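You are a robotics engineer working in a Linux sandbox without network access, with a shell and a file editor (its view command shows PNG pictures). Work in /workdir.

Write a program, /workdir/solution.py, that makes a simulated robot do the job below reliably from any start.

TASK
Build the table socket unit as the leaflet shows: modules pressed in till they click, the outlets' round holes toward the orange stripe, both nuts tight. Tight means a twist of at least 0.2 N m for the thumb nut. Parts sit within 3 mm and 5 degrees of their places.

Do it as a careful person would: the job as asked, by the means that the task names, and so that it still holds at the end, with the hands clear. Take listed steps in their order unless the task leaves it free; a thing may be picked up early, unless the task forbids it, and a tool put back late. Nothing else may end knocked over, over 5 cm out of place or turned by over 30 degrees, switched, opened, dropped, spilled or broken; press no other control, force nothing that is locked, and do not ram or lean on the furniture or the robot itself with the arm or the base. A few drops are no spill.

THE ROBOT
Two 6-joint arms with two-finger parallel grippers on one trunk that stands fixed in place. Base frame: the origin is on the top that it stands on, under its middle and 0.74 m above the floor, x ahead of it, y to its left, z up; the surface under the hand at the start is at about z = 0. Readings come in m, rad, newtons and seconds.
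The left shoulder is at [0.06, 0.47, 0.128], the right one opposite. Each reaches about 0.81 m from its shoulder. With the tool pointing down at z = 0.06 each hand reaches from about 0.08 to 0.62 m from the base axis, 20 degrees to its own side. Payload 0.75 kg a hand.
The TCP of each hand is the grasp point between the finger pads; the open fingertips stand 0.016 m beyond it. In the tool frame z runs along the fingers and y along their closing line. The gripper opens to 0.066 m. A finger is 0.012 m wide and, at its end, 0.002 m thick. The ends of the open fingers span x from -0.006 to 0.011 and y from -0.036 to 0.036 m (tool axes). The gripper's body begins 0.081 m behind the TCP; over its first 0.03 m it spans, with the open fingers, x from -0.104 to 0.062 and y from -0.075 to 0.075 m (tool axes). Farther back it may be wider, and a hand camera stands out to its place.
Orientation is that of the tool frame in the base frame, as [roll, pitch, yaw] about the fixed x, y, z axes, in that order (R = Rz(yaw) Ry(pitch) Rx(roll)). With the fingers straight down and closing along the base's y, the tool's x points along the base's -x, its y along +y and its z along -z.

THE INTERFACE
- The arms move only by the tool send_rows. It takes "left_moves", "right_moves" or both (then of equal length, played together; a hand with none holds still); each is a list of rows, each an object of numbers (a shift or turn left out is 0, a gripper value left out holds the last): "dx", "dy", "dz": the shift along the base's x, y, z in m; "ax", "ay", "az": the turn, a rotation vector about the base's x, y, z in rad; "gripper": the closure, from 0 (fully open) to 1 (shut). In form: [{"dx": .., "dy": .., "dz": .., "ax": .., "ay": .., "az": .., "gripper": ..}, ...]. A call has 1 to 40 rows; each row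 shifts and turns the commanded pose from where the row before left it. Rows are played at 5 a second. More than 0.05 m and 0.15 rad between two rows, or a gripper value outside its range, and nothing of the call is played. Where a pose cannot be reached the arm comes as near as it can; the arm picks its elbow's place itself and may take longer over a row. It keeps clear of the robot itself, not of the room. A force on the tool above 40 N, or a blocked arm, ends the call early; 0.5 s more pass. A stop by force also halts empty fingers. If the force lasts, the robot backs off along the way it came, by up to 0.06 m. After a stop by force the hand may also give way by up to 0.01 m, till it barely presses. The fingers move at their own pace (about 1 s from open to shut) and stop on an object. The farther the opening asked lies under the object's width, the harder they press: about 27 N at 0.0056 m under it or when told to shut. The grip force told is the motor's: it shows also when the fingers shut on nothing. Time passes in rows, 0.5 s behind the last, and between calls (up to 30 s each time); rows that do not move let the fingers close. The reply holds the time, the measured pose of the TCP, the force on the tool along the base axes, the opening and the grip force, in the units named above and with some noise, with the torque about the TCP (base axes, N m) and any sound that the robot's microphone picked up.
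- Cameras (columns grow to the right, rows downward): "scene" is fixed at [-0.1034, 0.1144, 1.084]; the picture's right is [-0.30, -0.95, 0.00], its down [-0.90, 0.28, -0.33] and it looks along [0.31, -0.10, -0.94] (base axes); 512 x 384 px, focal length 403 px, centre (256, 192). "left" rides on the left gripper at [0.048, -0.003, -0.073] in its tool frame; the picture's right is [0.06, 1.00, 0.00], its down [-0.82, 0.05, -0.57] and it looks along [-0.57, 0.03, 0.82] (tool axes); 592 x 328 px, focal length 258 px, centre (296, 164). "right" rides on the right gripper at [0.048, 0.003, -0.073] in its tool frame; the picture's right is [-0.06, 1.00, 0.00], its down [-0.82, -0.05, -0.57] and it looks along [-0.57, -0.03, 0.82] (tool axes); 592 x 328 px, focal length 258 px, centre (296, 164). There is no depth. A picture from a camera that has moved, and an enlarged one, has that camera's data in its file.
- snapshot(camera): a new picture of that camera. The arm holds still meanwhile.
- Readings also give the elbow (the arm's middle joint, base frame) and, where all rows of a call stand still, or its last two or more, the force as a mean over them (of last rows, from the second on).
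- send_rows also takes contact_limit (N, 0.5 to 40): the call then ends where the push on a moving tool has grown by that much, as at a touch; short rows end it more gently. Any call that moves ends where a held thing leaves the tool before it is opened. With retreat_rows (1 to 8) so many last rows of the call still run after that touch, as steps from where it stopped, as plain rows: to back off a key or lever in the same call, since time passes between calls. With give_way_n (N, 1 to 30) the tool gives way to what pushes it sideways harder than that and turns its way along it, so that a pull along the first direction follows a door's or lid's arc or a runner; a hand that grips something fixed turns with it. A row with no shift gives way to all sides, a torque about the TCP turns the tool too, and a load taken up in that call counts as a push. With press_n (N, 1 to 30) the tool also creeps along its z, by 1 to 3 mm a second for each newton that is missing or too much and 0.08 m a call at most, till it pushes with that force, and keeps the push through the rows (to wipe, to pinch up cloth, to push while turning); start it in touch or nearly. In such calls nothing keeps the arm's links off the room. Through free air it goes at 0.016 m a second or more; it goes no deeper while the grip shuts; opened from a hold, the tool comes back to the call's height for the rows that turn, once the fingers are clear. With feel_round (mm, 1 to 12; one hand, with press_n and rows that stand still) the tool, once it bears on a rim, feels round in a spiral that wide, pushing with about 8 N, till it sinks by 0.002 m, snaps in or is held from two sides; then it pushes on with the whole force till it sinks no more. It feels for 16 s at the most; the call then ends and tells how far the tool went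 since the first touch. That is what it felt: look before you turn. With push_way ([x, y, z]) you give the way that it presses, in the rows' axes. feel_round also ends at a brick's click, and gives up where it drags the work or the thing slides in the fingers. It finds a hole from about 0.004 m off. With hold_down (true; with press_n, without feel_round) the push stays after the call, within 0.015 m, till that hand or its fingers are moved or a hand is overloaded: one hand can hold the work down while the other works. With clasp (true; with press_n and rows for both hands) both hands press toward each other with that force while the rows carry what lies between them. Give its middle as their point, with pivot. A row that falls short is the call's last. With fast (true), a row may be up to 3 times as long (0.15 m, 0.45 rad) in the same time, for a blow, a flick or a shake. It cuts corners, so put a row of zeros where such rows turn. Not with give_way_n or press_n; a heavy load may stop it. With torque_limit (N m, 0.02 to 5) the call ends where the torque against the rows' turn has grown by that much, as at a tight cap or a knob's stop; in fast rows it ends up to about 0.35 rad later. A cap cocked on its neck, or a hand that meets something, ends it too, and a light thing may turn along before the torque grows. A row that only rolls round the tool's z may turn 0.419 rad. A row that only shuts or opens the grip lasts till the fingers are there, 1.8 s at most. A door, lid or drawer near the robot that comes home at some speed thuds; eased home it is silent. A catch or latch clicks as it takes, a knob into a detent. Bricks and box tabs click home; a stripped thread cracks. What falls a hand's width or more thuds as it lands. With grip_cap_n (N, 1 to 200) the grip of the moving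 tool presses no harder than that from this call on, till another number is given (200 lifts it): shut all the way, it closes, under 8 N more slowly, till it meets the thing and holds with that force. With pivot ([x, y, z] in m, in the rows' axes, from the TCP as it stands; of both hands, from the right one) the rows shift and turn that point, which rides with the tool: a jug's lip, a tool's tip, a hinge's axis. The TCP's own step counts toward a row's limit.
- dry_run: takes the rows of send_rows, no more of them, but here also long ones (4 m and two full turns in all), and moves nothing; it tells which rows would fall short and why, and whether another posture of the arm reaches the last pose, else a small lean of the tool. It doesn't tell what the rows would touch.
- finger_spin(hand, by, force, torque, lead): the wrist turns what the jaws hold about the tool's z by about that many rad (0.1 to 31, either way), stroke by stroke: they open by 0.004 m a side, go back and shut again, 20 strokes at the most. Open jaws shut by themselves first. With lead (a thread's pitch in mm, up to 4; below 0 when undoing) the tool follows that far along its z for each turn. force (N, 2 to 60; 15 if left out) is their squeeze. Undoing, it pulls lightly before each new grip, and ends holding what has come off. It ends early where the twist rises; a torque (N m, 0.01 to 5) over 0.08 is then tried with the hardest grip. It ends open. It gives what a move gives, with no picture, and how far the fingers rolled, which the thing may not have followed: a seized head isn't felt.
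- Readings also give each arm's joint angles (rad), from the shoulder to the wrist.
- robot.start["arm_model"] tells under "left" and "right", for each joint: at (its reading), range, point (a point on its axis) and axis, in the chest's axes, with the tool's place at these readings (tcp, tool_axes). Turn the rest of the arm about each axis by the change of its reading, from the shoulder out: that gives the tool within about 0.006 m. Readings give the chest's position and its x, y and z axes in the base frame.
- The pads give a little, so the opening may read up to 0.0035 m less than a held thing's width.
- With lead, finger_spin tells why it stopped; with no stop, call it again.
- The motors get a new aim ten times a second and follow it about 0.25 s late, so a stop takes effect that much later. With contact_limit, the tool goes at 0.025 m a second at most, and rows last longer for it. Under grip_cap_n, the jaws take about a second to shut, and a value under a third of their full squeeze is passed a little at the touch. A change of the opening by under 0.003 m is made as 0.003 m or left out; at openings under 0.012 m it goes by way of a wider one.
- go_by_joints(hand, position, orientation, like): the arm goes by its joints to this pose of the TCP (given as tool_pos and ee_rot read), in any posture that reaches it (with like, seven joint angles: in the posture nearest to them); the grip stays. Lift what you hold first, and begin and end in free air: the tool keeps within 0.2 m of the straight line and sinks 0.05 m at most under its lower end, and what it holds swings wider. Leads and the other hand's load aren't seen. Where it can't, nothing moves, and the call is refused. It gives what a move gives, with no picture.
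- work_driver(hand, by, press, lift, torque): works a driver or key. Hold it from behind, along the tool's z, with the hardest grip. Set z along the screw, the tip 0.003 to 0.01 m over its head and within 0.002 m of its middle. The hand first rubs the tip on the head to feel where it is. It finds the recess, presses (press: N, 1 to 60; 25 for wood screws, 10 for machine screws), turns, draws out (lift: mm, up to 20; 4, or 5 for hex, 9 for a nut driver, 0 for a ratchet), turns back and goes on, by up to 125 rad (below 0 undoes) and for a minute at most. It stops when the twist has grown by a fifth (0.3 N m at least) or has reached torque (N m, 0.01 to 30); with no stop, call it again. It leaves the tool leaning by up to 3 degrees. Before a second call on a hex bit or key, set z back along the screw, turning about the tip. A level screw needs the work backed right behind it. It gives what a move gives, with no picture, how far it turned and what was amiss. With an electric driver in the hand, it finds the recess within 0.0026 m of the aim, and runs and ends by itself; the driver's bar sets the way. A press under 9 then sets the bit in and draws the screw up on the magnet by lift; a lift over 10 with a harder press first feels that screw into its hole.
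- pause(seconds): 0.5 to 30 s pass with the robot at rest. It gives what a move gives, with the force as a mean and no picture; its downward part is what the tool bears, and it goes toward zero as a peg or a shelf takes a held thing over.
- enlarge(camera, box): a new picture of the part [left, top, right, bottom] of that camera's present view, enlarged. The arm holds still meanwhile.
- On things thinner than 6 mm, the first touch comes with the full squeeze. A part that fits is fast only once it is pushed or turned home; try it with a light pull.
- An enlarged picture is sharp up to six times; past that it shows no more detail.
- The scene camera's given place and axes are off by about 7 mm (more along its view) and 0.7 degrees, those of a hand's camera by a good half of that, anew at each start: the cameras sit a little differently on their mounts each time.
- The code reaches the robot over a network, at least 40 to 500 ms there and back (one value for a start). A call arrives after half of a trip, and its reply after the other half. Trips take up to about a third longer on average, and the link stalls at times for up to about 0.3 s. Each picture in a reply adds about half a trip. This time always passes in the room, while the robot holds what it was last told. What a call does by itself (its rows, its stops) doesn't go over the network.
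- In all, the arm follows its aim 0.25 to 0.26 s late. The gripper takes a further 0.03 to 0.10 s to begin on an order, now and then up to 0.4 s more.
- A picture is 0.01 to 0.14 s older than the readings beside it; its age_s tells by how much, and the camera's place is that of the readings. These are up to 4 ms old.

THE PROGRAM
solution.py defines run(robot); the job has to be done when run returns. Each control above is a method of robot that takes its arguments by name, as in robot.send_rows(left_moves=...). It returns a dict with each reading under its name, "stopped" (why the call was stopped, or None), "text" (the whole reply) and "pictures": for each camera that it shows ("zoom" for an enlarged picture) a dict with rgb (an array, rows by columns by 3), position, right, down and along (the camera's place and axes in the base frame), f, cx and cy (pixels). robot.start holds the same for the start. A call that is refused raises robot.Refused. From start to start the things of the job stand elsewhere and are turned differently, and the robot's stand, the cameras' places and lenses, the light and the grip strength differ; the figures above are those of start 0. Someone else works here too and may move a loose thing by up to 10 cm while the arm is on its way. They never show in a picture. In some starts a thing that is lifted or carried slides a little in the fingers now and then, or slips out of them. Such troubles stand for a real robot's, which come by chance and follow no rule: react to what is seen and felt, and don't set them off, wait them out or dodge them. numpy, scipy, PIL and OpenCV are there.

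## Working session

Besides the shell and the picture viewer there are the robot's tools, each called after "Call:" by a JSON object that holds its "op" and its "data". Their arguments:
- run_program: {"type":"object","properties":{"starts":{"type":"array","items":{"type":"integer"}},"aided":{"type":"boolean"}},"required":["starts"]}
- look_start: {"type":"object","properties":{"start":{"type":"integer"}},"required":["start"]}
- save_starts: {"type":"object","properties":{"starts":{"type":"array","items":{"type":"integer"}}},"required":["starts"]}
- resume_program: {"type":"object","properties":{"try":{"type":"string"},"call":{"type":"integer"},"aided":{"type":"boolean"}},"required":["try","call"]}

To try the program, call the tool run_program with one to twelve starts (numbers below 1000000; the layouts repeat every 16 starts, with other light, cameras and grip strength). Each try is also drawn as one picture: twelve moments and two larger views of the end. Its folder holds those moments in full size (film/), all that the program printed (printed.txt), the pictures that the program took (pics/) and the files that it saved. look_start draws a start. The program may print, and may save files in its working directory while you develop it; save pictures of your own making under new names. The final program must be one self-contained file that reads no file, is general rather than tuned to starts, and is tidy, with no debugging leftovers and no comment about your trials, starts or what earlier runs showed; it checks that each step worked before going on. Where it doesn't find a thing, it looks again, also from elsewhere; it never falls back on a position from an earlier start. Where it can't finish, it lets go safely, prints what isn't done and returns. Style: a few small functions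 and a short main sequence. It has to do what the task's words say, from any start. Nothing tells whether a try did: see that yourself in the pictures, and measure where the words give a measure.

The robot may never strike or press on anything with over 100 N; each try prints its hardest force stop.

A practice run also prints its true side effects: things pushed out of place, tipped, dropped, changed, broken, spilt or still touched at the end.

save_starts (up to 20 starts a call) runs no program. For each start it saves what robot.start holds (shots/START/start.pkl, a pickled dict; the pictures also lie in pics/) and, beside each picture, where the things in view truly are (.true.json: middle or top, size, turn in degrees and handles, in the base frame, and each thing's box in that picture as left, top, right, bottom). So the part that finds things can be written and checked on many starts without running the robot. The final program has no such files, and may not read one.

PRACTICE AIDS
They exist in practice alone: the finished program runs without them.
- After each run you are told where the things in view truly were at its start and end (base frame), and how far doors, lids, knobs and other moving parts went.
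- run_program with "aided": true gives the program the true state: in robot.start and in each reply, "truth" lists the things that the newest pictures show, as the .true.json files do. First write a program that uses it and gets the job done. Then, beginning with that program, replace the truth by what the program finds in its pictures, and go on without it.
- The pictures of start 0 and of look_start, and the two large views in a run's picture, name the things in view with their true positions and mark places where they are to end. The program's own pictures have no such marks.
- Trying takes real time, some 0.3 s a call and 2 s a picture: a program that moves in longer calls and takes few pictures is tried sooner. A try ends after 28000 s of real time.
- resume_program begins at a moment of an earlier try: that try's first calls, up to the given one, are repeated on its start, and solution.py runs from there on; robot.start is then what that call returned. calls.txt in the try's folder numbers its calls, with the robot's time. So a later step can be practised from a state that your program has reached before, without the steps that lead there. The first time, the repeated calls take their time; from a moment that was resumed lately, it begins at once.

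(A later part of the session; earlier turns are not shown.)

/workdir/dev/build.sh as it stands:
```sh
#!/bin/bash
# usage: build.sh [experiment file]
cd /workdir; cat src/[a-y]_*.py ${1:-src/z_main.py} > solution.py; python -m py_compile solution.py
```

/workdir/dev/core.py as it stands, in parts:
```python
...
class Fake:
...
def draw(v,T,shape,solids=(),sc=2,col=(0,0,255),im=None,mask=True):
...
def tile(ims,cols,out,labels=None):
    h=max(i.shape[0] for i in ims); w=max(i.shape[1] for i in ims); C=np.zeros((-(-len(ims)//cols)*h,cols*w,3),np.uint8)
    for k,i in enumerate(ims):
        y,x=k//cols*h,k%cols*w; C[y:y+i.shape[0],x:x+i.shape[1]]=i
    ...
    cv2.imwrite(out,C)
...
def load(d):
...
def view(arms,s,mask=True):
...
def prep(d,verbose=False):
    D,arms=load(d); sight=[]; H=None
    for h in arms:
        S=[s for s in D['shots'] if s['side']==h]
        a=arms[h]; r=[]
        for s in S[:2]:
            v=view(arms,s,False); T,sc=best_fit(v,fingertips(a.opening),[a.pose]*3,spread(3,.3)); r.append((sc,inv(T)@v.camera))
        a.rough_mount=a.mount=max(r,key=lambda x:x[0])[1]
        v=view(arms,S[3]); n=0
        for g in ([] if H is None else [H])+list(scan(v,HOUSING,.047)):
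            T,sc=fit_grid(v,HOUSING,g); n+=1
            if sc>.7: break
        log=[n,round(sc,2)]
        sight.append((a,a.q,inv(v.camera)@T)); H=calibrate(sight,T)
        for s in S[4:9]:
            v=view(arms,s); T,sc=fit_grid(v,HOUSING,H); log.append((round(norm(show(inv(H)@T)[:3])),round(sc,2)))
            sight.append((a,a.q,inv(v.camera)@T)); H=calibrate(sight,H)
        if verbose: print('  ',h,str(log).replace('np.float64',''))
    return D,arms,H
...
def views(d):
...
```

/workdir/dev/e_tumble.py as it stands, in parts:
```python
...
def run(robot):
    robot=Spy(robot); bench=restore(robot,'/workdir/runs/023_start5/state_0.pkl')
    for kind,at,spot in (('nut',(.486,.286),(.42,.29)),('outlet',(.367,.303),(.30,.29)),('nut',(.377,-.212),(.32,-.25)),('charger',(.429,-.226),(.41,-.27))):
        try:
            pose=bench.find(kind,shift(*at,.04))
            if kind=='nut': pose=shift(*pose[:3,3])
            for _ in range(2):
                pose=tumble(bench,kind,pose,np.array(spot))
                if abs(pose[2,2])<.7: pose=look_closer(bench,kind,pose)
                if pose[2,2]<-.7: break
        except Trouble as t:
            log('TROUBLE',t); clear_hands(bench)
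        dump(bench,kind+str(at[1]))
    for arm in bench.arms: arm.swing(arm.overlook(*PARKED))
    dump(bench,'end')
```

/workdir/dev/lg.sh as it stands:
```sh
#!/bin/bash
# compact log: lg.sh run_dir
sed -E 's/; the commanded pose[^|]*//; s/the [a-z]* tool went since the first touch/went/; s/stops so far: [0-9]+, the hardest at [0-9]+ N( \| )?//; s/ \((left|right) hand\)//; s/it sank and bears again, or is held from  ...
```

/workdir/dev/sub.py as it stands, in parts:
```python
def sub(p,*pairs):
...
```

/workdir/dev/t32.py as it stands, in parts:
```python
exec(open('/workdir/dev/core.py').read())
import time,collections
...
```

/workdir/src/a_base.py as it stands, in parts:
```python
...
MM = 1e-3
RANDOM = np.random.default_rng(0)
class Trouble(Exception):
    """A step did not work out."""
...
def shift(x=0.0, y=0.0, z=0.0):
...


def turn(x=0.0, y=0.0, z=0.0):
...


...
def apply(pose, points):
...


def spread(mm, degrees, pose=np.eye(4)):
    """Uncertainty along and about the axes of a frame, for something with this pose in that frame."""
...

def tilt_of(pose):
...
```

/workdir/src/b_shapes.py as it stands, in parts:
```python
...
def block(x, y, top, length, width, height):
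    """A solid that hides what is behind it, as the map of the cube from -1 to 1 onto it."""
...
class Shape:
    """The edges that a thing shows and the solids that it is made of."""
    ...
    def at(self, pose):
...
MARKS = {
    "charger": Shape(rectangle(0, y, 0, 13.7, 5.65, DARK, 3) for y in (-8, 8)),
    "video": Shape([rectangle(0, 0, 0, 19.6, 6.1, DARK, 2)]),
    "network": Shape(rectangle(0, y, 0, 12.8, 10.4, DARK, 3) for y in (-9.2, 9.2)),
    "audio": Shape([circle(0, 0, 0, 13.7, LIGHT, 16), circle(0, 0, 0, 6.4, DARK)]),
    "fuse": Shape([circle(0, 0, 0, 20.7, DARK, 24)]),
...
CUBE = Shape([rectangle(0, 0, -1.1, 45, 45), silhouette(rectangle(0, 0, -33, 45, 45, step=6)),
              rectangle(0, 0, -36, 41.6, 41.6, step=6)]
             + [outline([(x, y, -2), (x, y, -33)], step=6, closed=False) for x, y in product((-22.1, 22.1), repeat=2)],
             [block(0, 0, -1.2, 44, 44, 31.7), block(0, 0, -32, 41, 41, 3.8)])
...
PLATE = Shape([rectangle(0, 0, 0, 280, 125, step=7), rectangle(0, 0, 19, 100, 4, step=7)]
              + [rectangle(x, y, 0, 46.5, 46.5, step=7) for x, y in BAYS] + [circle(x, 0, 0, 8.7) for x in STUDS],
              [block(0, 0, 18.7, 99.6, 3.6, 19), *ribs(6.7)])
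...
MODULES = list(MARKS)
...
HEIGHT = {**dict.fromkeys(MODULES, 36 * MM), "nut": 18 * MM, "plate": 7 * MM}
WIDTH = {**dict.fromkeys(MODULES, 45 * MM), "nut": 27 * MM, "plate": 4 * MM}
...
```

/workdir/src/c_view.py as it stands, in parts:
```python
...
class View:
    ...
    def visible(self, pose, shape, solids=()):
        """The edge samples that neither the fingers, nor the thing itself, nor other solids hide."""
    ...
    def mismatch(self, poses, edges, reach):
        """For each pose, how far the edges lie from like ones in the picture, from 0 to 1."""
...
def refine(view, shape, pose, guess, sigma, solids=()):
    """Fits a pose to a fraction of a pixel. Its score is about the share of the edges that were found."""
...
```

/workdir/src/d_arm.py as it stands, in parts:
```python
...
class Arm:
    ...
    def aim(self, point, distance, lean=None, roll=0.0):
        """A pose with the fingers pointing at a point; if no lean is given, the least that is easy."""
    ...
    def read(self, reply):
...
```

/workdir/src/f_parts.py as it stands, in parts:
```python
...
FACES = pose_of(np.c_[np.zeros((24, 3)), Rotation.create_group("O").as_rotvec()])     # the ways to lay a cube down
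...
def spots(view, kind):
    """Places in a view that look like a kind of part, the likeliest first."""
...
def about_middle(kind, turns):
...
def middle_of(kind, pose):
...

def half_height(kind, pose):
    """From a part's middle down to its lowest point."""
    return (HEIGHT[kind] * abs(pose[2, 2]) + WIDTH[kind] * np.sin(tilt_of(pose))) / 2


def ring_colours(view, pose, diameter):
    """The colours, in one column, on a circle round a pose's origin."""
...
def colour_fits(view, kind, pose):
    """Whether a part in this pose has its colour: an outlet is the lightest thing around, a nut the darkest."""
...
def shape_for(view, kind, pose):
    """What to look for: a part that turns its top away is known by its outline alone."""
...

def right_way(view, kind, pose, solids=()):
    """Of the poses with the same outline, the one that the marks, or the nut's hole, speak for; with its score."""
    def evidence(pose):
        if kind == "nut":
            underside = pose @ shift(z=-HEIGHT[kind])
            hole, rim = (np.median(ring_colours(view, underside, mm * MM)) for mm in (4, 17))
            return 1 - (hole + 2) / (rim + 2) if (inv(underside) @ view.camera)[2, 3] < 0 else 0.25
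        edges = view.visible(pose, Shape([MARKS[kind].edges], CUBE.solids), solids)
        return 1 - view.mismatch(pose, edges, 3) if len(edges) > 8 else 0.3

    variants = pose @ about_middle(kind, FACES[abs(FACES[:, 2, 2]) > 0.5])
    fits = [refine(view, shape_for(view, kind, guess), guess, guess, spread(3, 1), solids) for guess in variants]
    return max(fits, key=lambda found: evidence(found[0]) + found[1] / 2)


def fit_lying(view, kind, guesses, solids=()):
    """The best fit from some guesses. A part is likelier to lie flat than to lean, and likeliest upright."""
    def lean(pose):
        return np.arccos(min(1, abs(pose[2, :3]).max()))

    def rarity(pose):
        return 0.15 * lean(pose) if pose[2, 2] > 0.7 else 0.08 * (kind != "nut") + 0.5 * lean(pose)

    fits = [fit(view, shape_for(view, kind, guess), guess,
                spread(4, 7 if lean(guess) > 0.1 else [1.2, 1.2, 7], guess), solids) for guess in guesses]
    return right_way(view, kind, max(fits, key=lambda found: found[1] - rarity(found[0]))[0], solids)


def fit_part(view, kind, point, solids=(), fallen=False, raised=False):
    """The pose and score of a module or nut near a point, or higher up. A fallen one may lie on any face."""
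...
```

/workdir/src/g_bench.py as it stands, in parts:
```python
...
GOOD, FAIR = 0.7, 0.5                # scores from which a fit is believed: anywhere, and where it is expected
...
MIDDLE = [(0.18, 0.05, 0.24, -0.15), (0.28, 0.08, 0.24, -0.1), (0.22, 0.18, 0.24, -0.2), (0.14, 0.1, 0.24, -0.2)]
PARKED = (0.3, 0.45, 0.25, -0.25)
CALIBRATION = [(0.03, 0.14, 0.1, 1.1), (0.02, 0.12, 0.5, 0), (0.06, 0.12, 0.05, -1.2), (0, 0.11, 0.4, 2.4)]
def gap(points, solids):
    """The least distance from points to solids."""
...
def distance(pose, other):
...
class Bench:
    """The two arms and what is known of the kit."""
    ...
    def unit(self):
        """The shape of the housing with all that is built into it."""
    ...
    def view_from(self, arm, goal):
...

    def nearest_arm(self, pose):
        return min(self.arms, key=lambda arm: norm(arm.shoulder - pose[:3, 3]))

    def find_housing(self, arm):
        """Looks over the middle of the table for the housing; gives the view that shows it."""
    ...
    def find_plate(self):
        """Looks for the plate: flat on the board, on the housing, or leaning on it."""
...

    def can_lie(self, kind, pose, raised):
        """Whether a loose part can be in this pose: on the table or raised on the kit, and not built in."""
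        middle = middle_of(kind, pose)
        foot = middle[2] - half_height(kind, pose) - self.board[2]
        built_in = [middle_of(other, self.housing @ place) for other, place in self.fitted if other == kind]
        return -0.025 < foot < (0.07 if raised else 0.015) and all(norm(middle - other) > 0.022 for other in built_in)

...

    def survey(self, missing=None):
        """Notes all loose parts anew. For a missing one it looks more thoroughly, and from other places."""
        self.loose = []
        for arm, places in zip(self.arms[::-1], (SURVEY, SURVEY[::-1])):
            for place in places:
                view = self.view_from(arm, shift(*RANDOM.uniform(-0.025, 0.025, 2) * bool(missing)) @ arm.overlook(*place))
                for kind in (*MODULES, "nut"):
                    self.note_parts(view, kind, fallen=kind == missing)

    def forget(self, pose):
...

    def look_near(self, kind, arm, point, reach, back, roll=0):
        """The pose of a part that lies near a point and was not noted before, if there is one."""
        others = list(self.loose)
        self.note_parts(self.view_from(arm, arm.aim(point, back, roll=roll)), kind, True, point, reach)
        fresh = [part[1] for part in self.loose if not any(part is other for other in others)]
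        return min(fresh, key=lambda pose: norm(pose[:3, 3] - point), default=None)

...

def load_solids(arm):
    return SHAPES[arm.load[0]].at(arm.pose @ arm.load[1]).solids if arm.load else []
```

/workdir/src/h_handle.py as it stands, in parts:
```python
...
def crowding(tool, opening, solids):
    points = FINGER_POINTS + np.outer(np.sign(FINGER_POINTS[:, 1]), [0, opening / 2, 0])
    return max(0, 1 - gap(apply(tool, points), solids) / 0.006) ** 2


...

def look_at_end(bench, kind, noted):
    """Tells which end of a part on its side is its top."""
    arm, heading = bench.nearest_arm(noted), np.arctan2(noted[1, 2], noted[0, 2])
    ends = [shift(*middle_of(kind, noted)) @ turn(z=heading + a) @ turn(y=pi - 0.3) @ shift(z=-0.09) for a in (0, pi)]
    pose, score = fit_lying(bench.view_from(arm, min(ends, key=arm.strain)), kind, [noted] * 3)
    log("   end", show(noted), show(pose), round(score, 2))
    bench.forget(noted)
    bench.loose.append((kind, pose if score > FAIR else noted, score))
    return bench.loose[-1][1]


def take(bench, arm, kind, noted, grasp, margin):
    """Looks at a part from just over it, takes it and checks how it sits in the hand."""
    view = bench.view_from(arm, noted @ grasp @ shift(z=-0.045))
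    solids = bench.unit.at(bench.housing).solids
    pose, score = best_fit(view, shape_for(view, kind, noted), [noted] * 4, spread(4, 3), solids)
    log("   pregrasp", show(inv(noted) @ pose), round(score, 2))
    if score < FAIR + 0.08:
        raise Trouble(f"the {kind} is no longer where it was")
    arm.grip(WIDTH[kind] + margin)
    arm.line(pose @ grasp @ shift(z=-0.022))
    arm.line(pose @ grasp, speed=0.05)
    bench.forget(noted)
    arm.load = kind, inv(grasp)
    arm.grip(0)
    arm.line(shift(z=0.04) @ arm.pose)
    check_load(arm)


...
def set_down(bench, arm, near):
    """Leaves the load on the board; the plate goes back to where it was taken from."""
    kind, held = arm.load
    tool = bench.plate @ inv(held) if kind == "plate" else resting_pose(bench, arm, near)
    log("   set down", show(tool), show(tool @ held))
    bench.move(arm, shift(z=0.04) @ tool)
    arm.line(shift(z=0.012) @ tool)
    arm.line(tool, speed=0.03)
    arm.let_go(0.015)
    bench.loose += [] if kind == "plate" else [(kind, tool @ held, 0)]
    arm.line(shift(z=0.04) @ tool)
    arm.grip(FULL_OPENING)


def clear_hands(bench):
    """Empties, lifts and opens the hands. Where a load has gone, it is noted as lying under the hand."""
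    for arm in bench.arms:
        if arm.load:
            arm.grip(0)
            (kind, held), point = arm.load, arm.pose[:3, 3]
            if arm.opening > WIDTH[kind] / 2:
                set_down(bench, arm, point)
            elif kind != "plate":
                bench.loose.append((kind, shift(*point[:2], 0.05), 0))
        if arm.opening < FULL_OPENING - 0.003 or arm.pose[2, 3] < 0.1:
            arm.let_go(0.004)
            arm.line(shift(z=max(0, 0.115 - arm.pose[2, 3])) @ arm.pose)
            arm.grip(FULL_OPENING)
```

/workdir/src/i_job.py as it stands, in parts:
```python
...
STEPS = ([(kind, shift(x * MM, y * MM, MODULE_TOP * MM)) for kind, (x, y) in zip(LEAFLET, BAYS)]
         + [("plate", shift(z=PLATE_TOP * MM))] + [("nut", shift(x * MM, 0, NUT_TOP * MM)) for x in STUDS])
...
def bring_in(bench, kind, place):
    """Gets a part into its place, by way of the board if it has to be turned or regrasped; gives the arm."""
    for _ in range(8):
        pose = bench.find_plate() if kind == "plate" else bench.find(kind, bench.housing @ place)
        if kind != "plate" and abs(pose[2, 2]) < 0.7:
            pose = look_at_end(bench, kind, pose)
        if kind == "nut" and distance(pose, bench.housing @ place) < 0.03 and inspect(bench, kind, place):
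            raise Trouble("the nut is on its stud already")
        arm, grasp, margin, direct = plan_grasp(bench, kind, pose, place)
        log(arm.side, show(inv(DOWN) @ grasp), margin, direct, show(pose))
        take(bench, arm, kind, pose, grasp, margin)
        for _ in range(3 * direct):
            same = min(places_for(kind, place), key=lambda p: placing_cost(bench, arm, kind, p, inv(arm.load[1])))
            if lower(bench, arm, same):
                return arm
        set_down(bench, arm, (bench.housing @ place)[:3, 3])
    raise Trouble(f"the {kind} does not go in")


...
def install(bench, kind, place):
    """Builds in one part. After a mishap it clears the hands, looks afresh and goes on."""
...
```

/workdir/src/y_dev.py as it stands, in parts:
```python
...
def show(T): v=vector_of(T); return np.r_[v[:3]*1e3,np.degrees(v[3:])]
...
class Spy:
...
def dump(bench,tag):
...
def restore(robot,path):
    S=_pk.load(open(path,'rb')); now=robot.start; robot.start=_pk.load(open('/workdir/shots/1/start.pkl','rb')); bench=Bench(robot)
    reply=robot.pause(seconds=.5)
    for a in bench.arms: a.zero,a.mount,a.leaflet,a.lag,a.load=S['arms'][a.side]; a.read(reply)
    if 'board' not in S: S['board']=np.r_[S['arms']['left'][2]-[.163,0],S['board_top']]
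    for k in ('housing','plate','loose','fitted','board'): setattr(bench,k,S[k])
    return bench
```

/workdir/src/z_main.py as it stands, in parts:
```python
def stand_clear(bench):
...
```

```bash
cd /workdir && cat dev/sub.py && python - <<'E'
exec(open('dev/sub.py').read())
sub('f_parts.py',
(('def right_way(view','def fit_lying('),'''def evidence(view, kind, pose, solids=()):
    """How clearly a module's marks, or the hole under a nut, show where this pose has them; little if hidden."""
    if kind == "nut":
        underside = pose @ shift(z=-HEIGHT[kind])
        hole, rim = (np.median(ring_colours(view, underside, mm * MM)) for mm in (4, 17))
        return 1 - (hole + 2) / (rim + 2) if (inv(underside) @ view.camera)[2, 3] < 0 else 0.25
    edges = view.visible(pose, Shape([MARKS[kind].edges], CUBE.solids), solids)
    return 1 - view.mismatch(pose, edges, 3) if len(edges) > 8 else 0.3


def right_way(view, kind, pose, solids=()):
    """Of the poses with the same outline, the one with the best evidence; with its score."""
    variants = pose @ about_middle(kind, FACES[abs(FACES[:, 2, 2]) > 0.5])
    fits = [refine(view, shape_for(view, kind, guess), guess, guess, spread(3, 1), solids) for guess in variants]
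    return max(fits, key=lambda found: evidence(view, kind, found[0], solids) + found[1] / 2)


'''))
E
sed -n '/^def shape_for/,/^def fit_part/p' src/f_parts.py
```

```text
def sub(p,*pairs):
    p='/workdir/src/'+p
    s=open(p).read()
    for a,b in pairs:
        if isinstance(a,tuple):
            i=s.index(a[0]); j=s.index(a[1],i) if a[1] else len(s); s=s[:i]+b+s[j:]
        else:
            assert s.count(a)==1,(p,a,s.count(a)); s=s.replace(a,b)
    open(p,'w').write(s)
def shape_for(view, kind, pose):
    """What to look for: a part that turns its top away is known by its outline alone."""
    eye = (inv(pose) @ view.camera)[:3, 3]
    return SHAPES[kind] if kind == "plate" or eye[2] > 0.5 * norm(eye) else OUTLINES[kind]


def evidence(view, kind, pose, solids=()):
    """How clearly a module's marks, or the hole under a nut, show where this pose has them; little if hidden."""
    if kind == "nut":
        underside = pose @ shift(z=-HEIGHT[kind])
        hole, rim = (np.median(ring_colours(view, underside, mm * MM)) for mm in (4, 17))
        return 1 - (hole + 2) / (rim + 2) if (inv(underside) @ view.camera)[2, 3] < 0 else 0.25
    edges = view.visible(pose, Shape([MARKS[kind].edges], CUBE.solids), solids)
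    return 1 - view.mismatch(pose, edges, 3) if len(edges) > 8 else 0.3


def right_way(view, kind, pose, solids=()):
    """Of the poses with the same outline, the one with the best evidence; with its score."""
    variants = pose @ about_middle(kind, FACES[abs(FACES[:, 2, 2]) > 0.5])
    fits = [refine(view, shape_for(view, kind, guess), guess, guess, spread(3, 1), solids) for guess in variants]
    return max(fits, key=lambda found: evidence(view, kind, found[0], solids) + found[1] / 2)


def fit_lying(view, kind, guesses, solids=()):
    """The best fit from some guesses. A part is likelier to lie flat than to lean, and likeliest upright."""
    def lean(pose):
        return np.arccos(min(1, abs(pose[2, :3]).max()))

    def rarity(pose):
        return 0.15 * lean(pose) if pose[2, 2] > 0.7 else 0.08 * (kind != "nut") + 0.5 * lean(pose)

    fits = [fit(view, shape_for(view, kind, guess), guess,
                spread(4, 7 if lean(guess) > 0.1 else [1.2, 1.2, 7], guess), solids) for guess in guesses]
    return right_way(view, kind, max(fits, key=lambda found: found[1] - rarity(found[0]))[0], solids)


def fit_part(view, kind, point, solids=(), fallen=False, raised=False):
```

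```bash
cd /workdir && python - <<'E'
exec(open('dev/sub.py').read())
sub('f_parts.py',
('def half_height(','''def upright(pose):
    return pose[2, 2] > 0.7


def half_height('''),
('return 0.15 * lean(pose) if pose[2, 2] > 0.7 else','return 0.15 * lean(pose) if upright(pose) else'))
sub('g_bench.py',
(('    def can_lie(','    def survey('),'''    def kit(self):
        """The shapes of the unit and of the plate, as long as that lies loose, in their places."""
        return self.unit.at(self.housing) + (Shape() if self.plate is None else PLATE.at(self.plate))

    def can_lie(self, kind, pose, raised):
        """Whether a loose part can be in this pose: on the table or raised on the kit, and not inside the kit."""
        middle = middle_of(kind, pose)
        foot = middle[2] - half_height(kind, pose) - self.board[2]
        return -0.025 < foot < (0.07 if raised else 0.015) and gap(middle[None], self.kit().solids) > 0.35 * HEIGHT[kind]

    def believable(self, view, kind, pose, fallen):
        """An upright module has to show its marks, and so has an outlet by the plate, whose windows look like one."""
        by_plate = self.plate is not None and gap(middle_of(kind, pose)[None], PLATE.at(self.plate).solids) < 0.04
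        if kind != "nut" and (upright(pose) or kind == "outlet" and by_plate) and evidence(view, kind, pose) < 0.6:
            return False
        return (fallen or upright(pose)) and colour_fits(view, kind, pose)

    def note_parts(self, view, kind, fallen=False, near=None, reach=0):
        """Adds the parts that a view shows to the loose ones; of two in one place the likelier stays."""
        kit = [pose @ block(0, 0, 40, 280, 125, 80) for pose in (self.housing, self.plate) if pose is not None]
        for point in spots(view, kind):
            room, leaflet = gap(point[None], kit), point[:2] - self.arms[0].leaflet
            if (room < 0.008 and not fallen or near is not None and norm((point - near)[:2]) > reach
                    or leaflet[0] > 0.01 and abs(leaflet[1]) < 0.25):
                continue
            raised = fallen and room < 0.04
            pose, score = fit_part(view, kind, point, self.unit.at(self.housing).solids, fallen, raised)
            rivals = [part for part in self.loose if norm(middle_of(*part[:2]) - middle_of(kind, pose)) < 0.028]
            log("   part", kind, show(pose), round(score, 2), self.believable(view, kind, pose, fallen), self.can_lie(kind, pose, raised), round(evidence(view, kind, pose), 2))
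            if (score > GOOD - 0.08 * (kind == "nut" and fallen) and all(score > rival[2] for rival in rivals)
                    and self.believable(view, kind, pose, fallen) and self.can_lie(kind, pose, raised)):
                self.loose = [part for part in self.loose if not any(part is rival for rival in rivals)]
                self.loose.append((kind, pose, score))

'''),
(('    def look_near(','def load_solids'),'''    def look_near(self, kind, point, reach, back, roll=0):
        """The poses of parts that lie near a point and were not noted before, the likeliest first."""
        others, arm = list(self.loose), self.nearest_arm(point)
        self.note_parts(self.view_from(arm, arm.aim(point, back, roll=roll)), kind, True, point, reach)
        fresh = [part for part in self.loose if not any(part is other for other in others)]
        return [part[1] for part in sorted(fresh, key=lambda part: norm(part[1][:3, 3] - point) - part[2])]

    def look_round(self, kind, pose):
        """A fallen part is easily mistaken: it has to show from a side, and from an end, which tells its top."""
        self.forget(pose)
        for angles in ((pi / 2, -pi / 2), (0, pi)):
            point, heading = middle_of(kind, pose), np.arctan2(pose[1, 2], pose[0, 2])
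            arm = self.nearest_arm(point)
            places = [shift(*point) @ turn(z=heading + angle) @ turn(y=pi - 0.3) @ shift(z=-0.09) for angle in angles]
            view = self.view_from(arm, min(places, key=arm.strain))
            pose, score = fit_lying(view, kind, [pose] * 4, self.unit.at(self.housing).solids)
            log("   round", show(pose), round(score, 2), (middle_of(kind, pose) - point) / MM, round(evidence(view, kind, pose), 2))
            if score < FAIR + 0.08 or norm(middle_of(kind, pose) - point) > 0.012:
                return None
        self.loose.append((kind, pose, score))
        return pose

    def candidates(self, kind, wanted_at):
        """Where a loose part may be: as noted, near there, or anywhere on the table."""
        for _ in range(3):
            noted = [(score < 0.78, distance(pose, wanted_at) + RANDOM.random() * self.doubt, pose)
                     for other, pose, score in self.loose if other == kind]
            for _, _, pose in sorted(noted):
                yield pose
                self.find_housing(self.nearest_arm(pose[:3, 3]))
                for roll in (0, 1.2, -1.2):
                    yield from self.look_near(kind, middle_of(kind, pose), 0.16, 0.16, roll)
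            self.find_housing(self.arms[0])
            if self.plate is not None:
                self.find_plate()
            self.survey(kind)

    def find(self, kind, wanted_at):
        """The pose of a loose part, as seen from close by."""
        for noted in self.candidates(kind, wanted_at):
            self.forget(noted)
            for pose in self.look_near(kind, middle_of(kind, noted), 0.03, 0.09)[:1]:
                pose = pose if upright(pose) else self.look_round(kind, pose)
                if pose is not None:
                    return pose
        raise Trouble(f"no loose {kind} is to be seen")


'''),
('''    def nearest_arm(self, pose):
        return min(self.arms, key=lambda arm: norm(arm.shoulder - pose[:3, 3]))''','''    def nearest_arm(self, point):
        return min(self.arms, key=lambda arm: norm(arm.shoulder - point))'''))
sub('h_handle.py',
(('def look_at_end(','def take('),''),
('return max(0, 1 - gap(apply(tool, points), solids) / 0.006) ** 2','return 5 * max(0, 1 - gap(apply(tool, points), solids) / 0.006) ** 4'),
('    if score < FAIR + 0.08:\n','    if score < FAIR + 0.08 or distance(pose, noted) > 0.008 or tilt_of(inv(noted) @ pose) > 0.22:\n'),
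('[(kind, tool @ held, 0)]','[(kind, tool @ held, 1)]'),
('(kind, shift(*point[:2], 0.05), 0)','(kind, shift(*point[:2], 0.05), 1)'))
sub('i_job.py',
('''        if kind != "plate" and abs(pose[2, 2]) < 0.7:
            pose = look_at_end(bench, kind, pose)
''',''))
E
bash dev/build.sh; grep -n "nearest_arm" src/*.py
cat > dev/t33.py <<'E'
# re-run the survey detection offline on saved views
exec(open('/workdir/dev/core.py').read())
import json
from multiprocessing import Pool
def one(d):
    S=pickle.load(open(d+'/state_0.pkl','rb')); V=views(d)
    b=Bench(Fake(pickle.load(open('/workdir/shots/1/start.pkl','rb'))))
    for k in ('housing','plate','fitted','board'): setattr(b,k,S[k])
    for a in b.arms: a.leaflet=S['arms'][a.side][2]
    ks=[k for k in V if k<=S['n']][-12:]; ev=[]
    global log
    def log(*a):
        if a[0].strip()=='part' and a[3]>.7 and a[1]!='nut' and a[5]: ev.append((a[1][:3],a[3],a[6],a[4],a[2][:2].round()))
    for k in ks:
        for kind in (*MODULES,'nut'): b.note_parts(V[k],kind)
    T=json.load(open(f'/workdir/shots/{int(d.split("start")[1])%16}/pics/000_scene.true.json'))['things']
    T=[t for t in T if 'module' in t['name'] or 'nut' in t['name']]
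    def true(k,p): return min([norm(np.array(t['centre'][:2])-p) for t in T if k in t['name']])<.016
    out=[d[-7:],len(b.loose),'minscore',round(min(s for k,p,s in b.loose if true(k,p[:2,3])),2),'false:',[(k,round(s,2),show(p)[:3].round()) for k,p,s in b.loose if not true(k,p[:2,3])]]
    out+=['true ev',sorted(e[2] for e in ev if true(e[0],e[4]/1e3))[:4],'false ev',sorted(e[2] for e in ev if not true(e[0],e[4]/1e3))[-4:]]
    return str(out).replace('np.float64','').replace('array','')
with Pool(4) as p:
    for r in p.map(one,sys.argv[1:]): print(r)
E
nproc; time OMP_NUM_THREADS=1 python dev/t33.py runs/025_start* runs/023_start{5,6,8}
```

```text
src/g_bench.py:54:    def nearest_arm(self, point):
src/g_bench.py:189:        others, arm = list(self.loose), self.nearest_arm(point)
src/g_bench.py:199:            arm = self.nearest_arm(point)
src/g_bench.py:216:                self.find_housing(self.nearest_arm(pose[:3, 3]))
2multiprocessing.pool.RemoteTraceback: 
"""
Traceback (most recent call last):
  File "/workdir/dev/t33.py", line 8, in one
    for k in ('housing','plate','fitted','board'): setattr(b,k,S[k])
                                                               ~^^^
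KeyError: 'board'
"""

The above exception was the direct cause of the following exception:

Traceback (most recent call last):
  File "/workdir/dev/t33.py", line 23, in <module>
    for r in p.map(one,sys.argv[1:]): print(r)
             ~~~~~^^^^^^^^^^^^^^^^^^
KeyError: 'board'

real	9m22.893s
user	17m35.498s
sys	0m4.922s
```

```bash
cd /workdir && bash dev/build.sh && grep -c "def look_round\|def candidates\|def believable" solution.py && sed -i 's/with Pool(4) as p:/with Pool(2) as p:/; s/for r in p.map(one,sys.argv\[1:\]): print(r)/for r in p.imap(one,sys.argv[1:]): print(r,flush=True)/' dev/t33.py && time OMP_NUM_THREADS=1 python dev/t33.py runs/025_start{1,3,4,6,7,13}
```

```text
3
['_start1', 10, 'minscore', (0.87), 'false:', [], 'true ev', [0.3, np.float32(0.62), np.float32(0.65), np.float32(0.65)], 'false ev', [0.3, 0.3, np.float32(0.46), np.float32(0.58)]]
['_start3', 10, 'minscore', (0.87), 'false:', [], 'true ev', [0.3, np.float32(0.67), np.float32(0.69), np.float32(0.73)], 'false ev', [0.3, 0.3, 0.3, np.float32(0.53)]]
['_start4', 10, 'minscore', (0.87), 'false:', [], 'true ev', [np.float32(0.71), np.float32(0.71), np.float32(0.72), np.float32(0.73)], 'false ev', [0.3, 0.3, 0.3, 0.3]]
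['_start6', 10, 'minscore', (0.86), 'false:', [], 'true ev', [0.3, 0.3, 0.3, np.float32(0.67)], 'false ev', [0.3, 0.3, 0.3, np.float32(0.36)]]
['_start7', 10, 'minscore', (0.85), 'false:', [], 'true ev', [0.3, 0.3, 0.3, np.float32(0.69)], 'false ev', [0.3, 0.3, 0.3, 0.3]]
['start13', 10, 'minscore', (0.87), 'false:', [], 'true ev', [0.3, 0.3, 0.3, np.float32(0.64)], 'false ev', [0.3, 0.3, 0.3, np.float32(0.35)]]
real	6m27.504s
user	12m18.804s
sys	0m2.744s
```

```bash
cd /workdir && cat > dev/mk_resume.sh <<'E'
#!/bin/bash
# mk_resume.sh run_dir state_tag last_step(excl) 'extra python'
cd /workdir
sed -n '1,/^def run/p' src/z_main.py > /tmp/e_resume.py
cat >> /tmp/e_resume.py <<F
    robot = Spy(robot)
    bench = restore(robot, '/workdir/$1/state_$2.pkl')
    $4
    try:
        for kind, place in STEPS[len(bench.fitted):$3]:
            dump(bench, len(bench.fitted))
            install(bench, kind, place)
        print("done")
    except Trouble as trouble:
        print("Stopped", trouble)
    stand_clear(bench)
F
bash dev/build.sh /tmp/e_resume.py
python -c "import pickle;print('call',pickle.load(open('$1/state_$2.pkl','rb'))['n'])"
E
bash dev/mk_resume.sh runs/025_start3 6 7 'a=bench.arms[1]; a.load=("outlet",inv(DOWN)); bench.loose=[p for p in bench.loose if not (p[0]=="outlet" and p[1][1,3]<0)]'; sed -n '228,233p' runs/025_start3/calls.txt | cut -c1-150
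```

```text
call 378
228 518.9 s send_rows
229 519.1 s snapshot
230 522.0 s send_rows
231 522.9 s send_rows
232 524.2 s send_rows
233 525.2 s send_rows
```

Call:
{"op": "resume_program", "data": {"try": "025_start3", "call": 230, "aided": true}}

```text
start 3: the program ran to its end; ended at 664 s after 57 calls; force stops 0; side effects: none; picture: runs/026_start3/film.png
truly, at the start (base frame, m): socket housing middle [0.191, 0.014, 0.036], turned -83.0 degrees; face plate middle [0.423, 0.022, 0.03], turned -90.0 degrees; fuse module middle [0.309, -0.338, 0.027], turned -14.0 degrees; outlet module middle [0.438, 0.316, 0.027], turned 74.0 degrees; outlet module middle [0.41, -0.173, 0.027], turned 178.0 degrees; outlet module middle [0.32, 0.383, 0.027], turned 136.0 degrees; charger module middle [0.174, -0.24, 0.023], turned -94.0 degrees; video module middle [0.249, 0.302, 0.027], turned -90.0 degrees; network module middle [0.31, 0.224, 0.027], turned -77.0 degrees; audio module middle [0.319, -0.25, 0.027], turned 131.0 degrees; thumb nut middle [0.499, 0.286, 0.014], turned 26.0 degrees; thumb nut middle [0.442, -0.23, 0.018], turned 2.0 degrees; socket kit board middle [0.34, 0.022, 0.009], turned -90.0 degrees; socket unit leaflet middle [0.615, 0.029, 0.133], turned -89.0 degrees
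truly, at the end (base frame, m): socket housing middle [0.19, 0.014, 0.036], turned -83.0 degrees; face plate middle [0.423, 0.022, 0.03], turned -90.0 degrees; fuse module middle [0.155, 0.088, 0.036], turned -83.0 degrees; outlet module middle [0.167, -0.015, 0.037], turned -83.0 degrees; outlet module middle [0.351, -0.154, 0.032], turned -17.0 degrees; outlet module middle [0.32, 0.383, 0.027], turned 136.0 degrees; charger module middle [0.206, 0.094, 0.04], turned 97.0 degrees; video module middle [0.212, 0.043, 0.041], turned 97.0 degrees; network module middle [0.219, -0.009, 0.041], turned 97.0 degrees; audio module middle [0.225, -0.06, 0.042], turned -173.0 degrees; thumb nut middle [0.499, 0.286, 0.014], turned 26.0 degrees; thumb nut middle [0.442, -0.23, 0.018], turned 2.0 degrees
done
```

```bash
cd /workdir && bash dev/lg.sh runs/026_start3 | head -40 | cut -c1-150; python - <<'E'
exec(open('/workdir/dev/core.py').read())
V=views('runs/026_start3'); ks=list(V)[:6]; print(ks)
tile([draw(V[n],None,None,sc=1,mask=False) for n in ks],2,'/tmp/a.png',ks)
E
```

```text
[523] ===== outlet 0
[538] stripe 140.42735 0 0.81 [193.03 13.78 42.46 3.04 -3.8 -82.72]
[544] part outlet [ 386.84 -99.38 59.78 -170.96 -0.23 -3.66] 0.77 True True 0.3
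[544] part outlet [441.07 -99.58 60.24 178.75 0.42 1.79] 0.53 True True 0.3
[544] part outlet [ 440.79 -12.41 28.6 -175.53 -4.48 15.26] 0.52 False True 0.3
[544] part outlet [ 431.42 -72.86 77.87 -179.96 -1.41 2.01] 0.65 False False 0.3
[544] part outlet [ 362.09 -106.33 97.49 -125.43 -11.7 121.25] 0.65 True True 0.38
[544] part outlet [ 485.83 -207.77 20.23 12.48 -117.41 -7.55] 0.65 True True 0.33
[544] part outlet [410.52 -91.54 63.03 107.14 10.29 -7.08] 0.79 False True 0.23
[544] part outlet [428.17 -13.93 41.27 179.8 0.11 0.04] 0.71 False True 0.3
[562] part outlet [360.6 -98.37 87.75 74.51 -69.75 -69.77] 0.83 True True 0.24
[567] round [368.02 -84.88 98.88 -64.68 -69.38 67.97] 0.76 [ 7.43 13.48 9.31] 0.28
[574] part outlet [ 437.86 -114.27 54.53 68.59 62.47 -66.22] 0.73 False True 0.34
[574] part outlet [ 394.9 -111.94 62.39 -70.47 -73.85 -68.61] 0.54 False True 0.25
[574] part outlet [ 461.73 -136.35 43.76 126.04 3.6 125.72] 0.5 False True 0.3
[574] part outlet [ 486. -201.49 19.41 77.95 -97.58 -45.6 ] 0.72 True True 0.34
[574] part outlet [ 328.19 -265.37 43.39 0.82 -89.98 0.77] 0.1 True False 0.3
[574] part outlet [ 373.94 -149.13 28.27 -130.09 -7.7 -118.94] 0.8 False True 0.3
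[574] part outlet [ 451.26 -234.83 10.75 -180. -0.42 0.75] 0.5 True True 0.3
[588] part outlet [ 514.63 -169.16 32.61 -165.52 -3.19 -25.33] 0.56 True False 0.3
[594] part outlet [ 396.86 -102.68 65.26 179.95 0.58 1.17] 0.62 True True 0.3
[606] part outlet [442.1 317.44 41.56 0.28 -0.24 74.81] 0.93 True True 0.8
[606] plan outlet 0.08
[606] left [-3. 0. -3. 0. 0. 0.] 0.014 True [442.1 317.44 41.56 0.28 -0.24 74.81]
[612] pregrasp [ 0.22 0.3 0.42 -0.11 0.39 -0.04] 0.93
[619] held [ 1.36 -0.12 0.77 0.27 0.07 0.02] 0.92 0.0441
[628] held [-0.06 0.01 0.07 0.07 0.01 0.01] 0.91 0.0441
[628] H [-1.15 -0.42 -0.1 -0.03 -0.13 -0.4 ] 0.69
[628] at [ 0.95 2.42 58.64 -1.75 1.91 0.58]
[630] held [-0.03 -0.01 0.06 0.1 -0.06 0.13] 0.92 0.0441
[630] H [0.29 0.08 0.32 0.02 0.09 0.56] 0.66
[630] at [-2.88 0.77 35.89 -0.16 0.21 -0.67]
[637] # 39 send_rows went: [0.0006, 0.0001, -0.006] | row 2: SANK
[637] held [ 0.05 0.01 -0.08 0.04 -0.13 -0.02] 0.83 0.0441
[637] H [-0.36 -1. -0.18 1.41 -0.18 -0.03] 0.56
[637] at [ 0.23 1.02 7.88 -1.25 -0.27 0.02]
[643] H [ 0.38 0.77 -0.39 -1.99 0.34 -0.05] 0.74
[643] seat [ 0.08 0.7 8.26 -0.62 -0.16 0.19] 0.93
[650] # 48 send_rows heard: snap
[654] H [ 0.14 0.43 0.44 0.42 -0.04 0.02] 0.77
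[7, 9, 11, 13, 15, 17]
```

View /tmp/a.png

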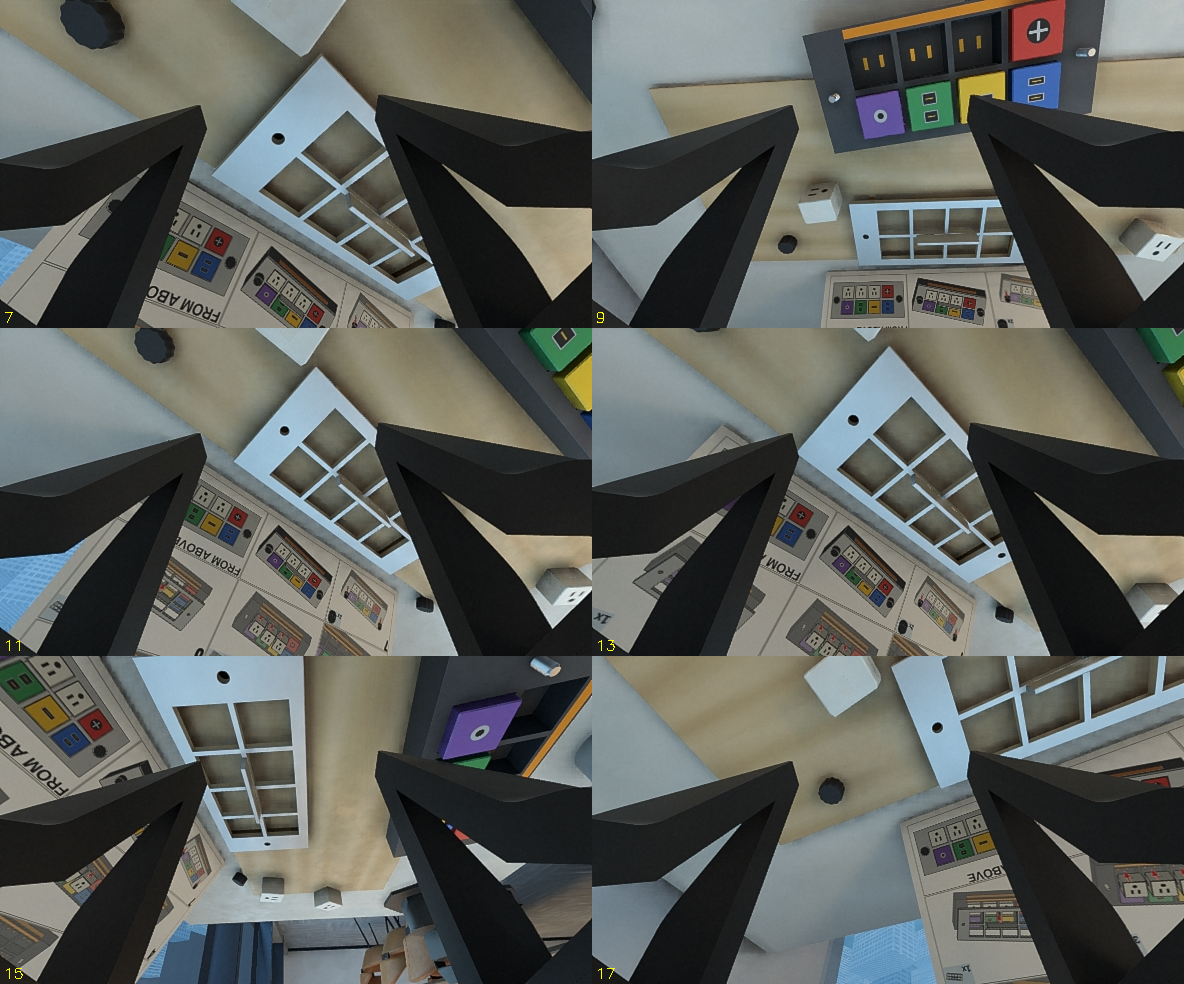

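```bash
cd /workdir && python - <<'E'
exec(open('dev/sub.py').read())
sub('g_bench.py',
(('    def kit(self):','    def note_parts('),'''    def can_lie(self, kind, pose):
        """Whether a loose part can be in this pose: on the table or on the kit, and not inside the kit."""
        kit = self.unit.at(self.housing) + (Shape() if self.plate is None else PLATE.at(self.plate))
        middle = middle_of(kind, pose)
        foot, room = middle[2] - half_height(kind, pose) - self.board[2], gap(middle[None], kit.solids)
        return foot > -0.025 and room > 0.35 * HEIGHT[kind] and (foot < 0.015 or room < 0.75 * WIDTH[kind])

    def looks_right(self, view, kind, pose):
        """An upright module has to show its marks; so has an outlet on the plate, whose windows look like one."""
        on_plate = self.plate is not None and gap(middle_of(kind, pose)[None], [self.plate @ FOOTPRINT]) < 0.015
        needs_marks = kind != "nut" and upright(pose) or kind == "outlet" and on_plate and self.doubt < 0.1
        return colour_fits(view, kind, pose) and (not needs_marks or evidence(view, kind, pose) > 0.6)

'''),
('[pose @ block(0, 0, 40, 280, 125, 80) for pose','[pose @ FOOTPRINT for pose'),
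(('            raised = fallen and','                self.loose = [part for part in self.loose if not any(part is rival'),'''            pose, score = fit_part(view, kind, point, self.unit.at(self.housing).solids, fallen, fallen and room < 0.04)
            rivals = [part for part in self.loose if norm(middle_of(*part[:2]) - middle_of(kind, pose)) < 0.028]
            log("   part", kind, show(pose), round(score, 2), self.looks_right(view, kind, pose), self.can_lie(kind, pose), round(evidence(view, kind, pose), 2))
            if (score > GOOD - 0.08 * (kind == "nut" and fallen) and all(score > rival[2] for rival in rivals)
                    and (fallen or upright(pose)) and self.looks_right(view, kind, pose) and self.can_lie(kind, pose)):
'''),
('PARKED = ','FOOTPRINT = block(0, 0, 60, 280, 125, 100)         # the room over and under the housing\'s top or the plate\nPARKED = '),
('''        self.note_parts(self.view_from(arm, arm.aim(point, back, roll=roll)), kind, True, point, reach)
''','''        view = self.view_from(arm, arm.aim(point, back, roll=roll) @ shift(x=(back - 0.09) / 2))
        self.note_parts(view, kind, True, point, reach)
'''),
(('        for _ in range(3):\n            noted =','    def find(self'),'''        for again in (False, True):
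            if again:
                self.find_housing(self.arms[0])
                if self.plate is not None:
                    self.find_plate()
                self.survey(kind)
            noted = [(score < 0.78, distance(pose, wanted_at) + RANDOM.random() * self.doubt, pose)
                     for other, pose, score in self.loose if other == kind]
            for _, _, pose in sorted(noted):
                yield pose
                self.find_housing(self.nearest_arm(pose[:3, 3]))
                for roll in (0, 1.7, -1.7):
                    yield from self.look_near(kind, middle_of(kind, pose), 0.17, 0.18, roll)

'''))
E
grep -n "def aim" -A8 src/d_arm.py | head -3
bash dev/mk_resume.sh runs/025_start3 5 6 'a=bench.arms[1]; a.load=("outlet",inv(DOWN)); bench.loose=[p for p in bench.loose if not (p[0]=="outlet" and p[1][1,3]<0)]'
```

```text
70:    def aim(self, point, distance, lean=None, roll=0.0):
71-        """A pose with the fingers pointing at a point; if no lean is given, the least that is easy."""
72-        if lean is None:
call 216
```

Call:
{"op": "resume_program", "data": {"try": "025_start3", "call": 230, "aided": true}}

```text
start 3: the program ran to its end; ended at 734 s after 86 calls; force stops 0; side effects: none; picture: runs/027_start3/film.png
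truly, at the start (base frame, m): socket housing middle [0.191, 0.014, 0.036], turned -83.0 degrees; face plate middle [0.423, 0.022, 0.03], turned -90.0 degrees; fuse module middle [0.309, -0.338, 0.027], turned -14.0 degrees; outlet module middle [0.438, 0.316, 0.027], turned 74.0 degrees; outlet module middle [0.41, -0.173, 0.027], turned 178.0 degrees; outlet module middle [0.32, 0.383, 0.027], turned 136.0 degrees; charger module middle [0.174, -0.24, 0.023], turned -94.0 degrees; video module middle [0.249, 0.302, 0.027], turned -90.0 degrees; network module middle [0.31, 0.224, 0.027], turned -77.0 degrees; audio module middle [0.319, -0.25, 0.027], turned 131.0 degrees; thumb nut middle [0.499, 0.286, 0.014], turned 26.0 degrees; thumb nut middle [0.442, -0.23, 0.018], turned 2.0 degrees; socket kit board middle [0.34, 0.022, 0.009], turned -90.0 degrees; socket unit leaflet middle [0.615, 0.029, 0.133], turned -89.0 degrees
truly, at the end (base frame, m): socket housing middle [0.19, 0.014, 0.036], turned -83.0 degrees; face plate middle [0.423, 0.022, 0.03], turned -90.0 degrees; fuse module middle [0.155, 0.088, 0.036], turned -83.0 degrees; outlet module middle [0.438, 0.316, 0.027], turned 74.0 degrees; outlet module middle [0.161, 0.037, 0.037], turned -83.0 degrees; outlet module middle [0.32, 0.383, 0.027], turned 136.0 degrees; charger module middle [0.206, 0.095, 0.04], turned 97.0 degrees; video module middle [0.212, 0.043, 0.041], turned 97.0 degrees; network module middle [0.218, -0.009, 0.041], turned 97.0 degrees; audio module middle [0.225, -0.06, 0.042], turned -173.0 degrees; thumb nut middle [0.499, 0.286, 0.014], turned 26.0 degrees; thumb nut middle [0.442, -0.23, 0.018], turned 2.0 degrees
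outlet: stopped in row 3 (right hand): the held thing left the tool; the commanded pose is now the measured one
done
```

```bash
cd /workdir && bash dev/lg.sh $(ls -d runs/* | tail -1) | grep -v "False" | head -50 | cut -c1-150
```

```text
[523] ===== outlet 0
[538] stripe 138.17668 0 0.9 [193.02 13.86 42.47 2.96 -3.67 -82.69]
[544] part outlet [ 423.31 -137.42 27.35 -77.66 -65.87 -77.25] 0.33 True True 0.3
[544] part outlet [ 485.34 -262.24 32.74 42.78 47.16 75.31] 0.62 True True 0.31
[567] part outlet [ 485.18 -191.42 19.36 -20.93 -118.22 11.46] 0.65 True True 0.48
[567] part outlet [ 374.61 -150.83 25.88 -127.87 -6.93 -121.56] 0.86 True True 0.3
[567] part outlet [ 415.29 -241.69 28.05 96.31 -46.95 97. ] 0.13 True True 0.3
[567] part outlet [ 449.83 -276.88 12.29 179.96 -1.35 -0.93] 0.42 True True 0.3
[567] part outlet [ 271. -165. 9. 175.49 -40.05 -0. ] 0.0 True True 0.3
[592] part outlet [ 338.86 -154.45 28.88 121.79 7.89 -125.58] 0.88 True True 0.45
[601] round [ 338.57 -153.7 29.58 4.74 -89.55 6.04] 0.76 [-0.27 0.67 1.12] 0.3
[613] round [ 338.19 -153.9 27.04 124.31 6.87 -123.72] 0.89 [-0.36 -0.36 -2.33] 0.3
[613] plan outlet 6.52
[617] pregrasp [-1.73 -0.23 -0.28 -0.38 -2.23 -0.54] 0.89
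[624] held [ 1.05 0.04 -0.44 -0.04 0.66 0.35] 0.72 0.0441
[624] rest 1.57
[624] set down [ 218.47 -216.67 52.32 0. 151. 0. ] [ 243.67 -216.63 47.89 0.06 32.66 0.36]
[643] part outlet [ 220. -216.82 42.8 0.1 2.74 0.76] 0.86 True True 0.95
[643] plan outlet 0.01
[643] right [ -0. 3. -3. -0. 0. -90.] 0.014 True [ 220. -216.82 42.8 0.1 2.74 0.76]
[648] pregrasp [-0.31 0.18 -0.28 0.13 -2.39 -0.25] 0.86
[655] # 43 send_rows row 3: the held thing left the tool
[655] TROUBLE row 3: the held thing left the tool
[655] ===== outlet 1
[669] H [-0.66 0.37 0.09 0.28 -0.23 0.08] 0.81
[669] seat [-0.04 -1.15 -6.8 -0.37 -0.25 -0.11] 0.41
[678] part outlet [ 212.13 -215.57 42.63 -0.02 0.93 -2.09] 0.86 True True 0.89
[678] plan outlet 0.01
[678] right [ -0. 3. -3. -0. 0. -90.] 0.014 True [ 212.13 -215.57 42.63 -0.02 0.93 -2.09]
[682] pregrasp [-0.08 -0.02 -0.28 0.13 -0.78 0.11] 0.85
[690] held [ 0.06 0.02 0.38 -0.12 0.01 0. ] 0.91 0.0441
[695] held [-0. 0.08 -0.03 -0.21 0.06 0.12] 0.86 0.0441
[695] H [ 1.16 -0.47 -0.11 0.21 0.09 0.01] 0.8
[695] at [-2.44 1.33 54.65 -0.08 -2.19 0.7 ]
[698] held [-0.01 -0.04 0.03 0.07 0.03 -0.05] 0.91 0.0441
[698] H [-0.01 -0.23 -0.17 -0.28 -0.09 -0.02] 0.79
[698] at [ 0.97 -0.69 35.4 0.37 -0.08 0. ]
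[706] # 68 send_rows went: [0.0001, -0.0006, -0.0151] | row 2: SANK
[706] held [ 0.02 -0.23 0.08 1.42 0.09 -0.07] 0.84 0.0441
[706] H [-0.55 -1.01 -0.02 1.34 -0.48 -0.1 ] 0.75
[706] at [ 0.49 0.48 7.82 -0.48 0.92 0.23]
[712] H [ 0.26 0.76 0.02 -1.54 0.57 0.09] 0.8
[712] seat [ 0.14 0.4 7.85 -0.14 -0.03 0.09] 0.93
[720] # 77 send_rows heard: snap
[724] H [-0.09 -0.02 -0.13 0.15 0.01 0. ] 0.85
[724] seat [ 0.07 -0.1 -0.42 1.54 0.53 -0.04] 0.87
```

```bash
cd /workdir && bash dev/build.sh
```

```text
(no output)
```

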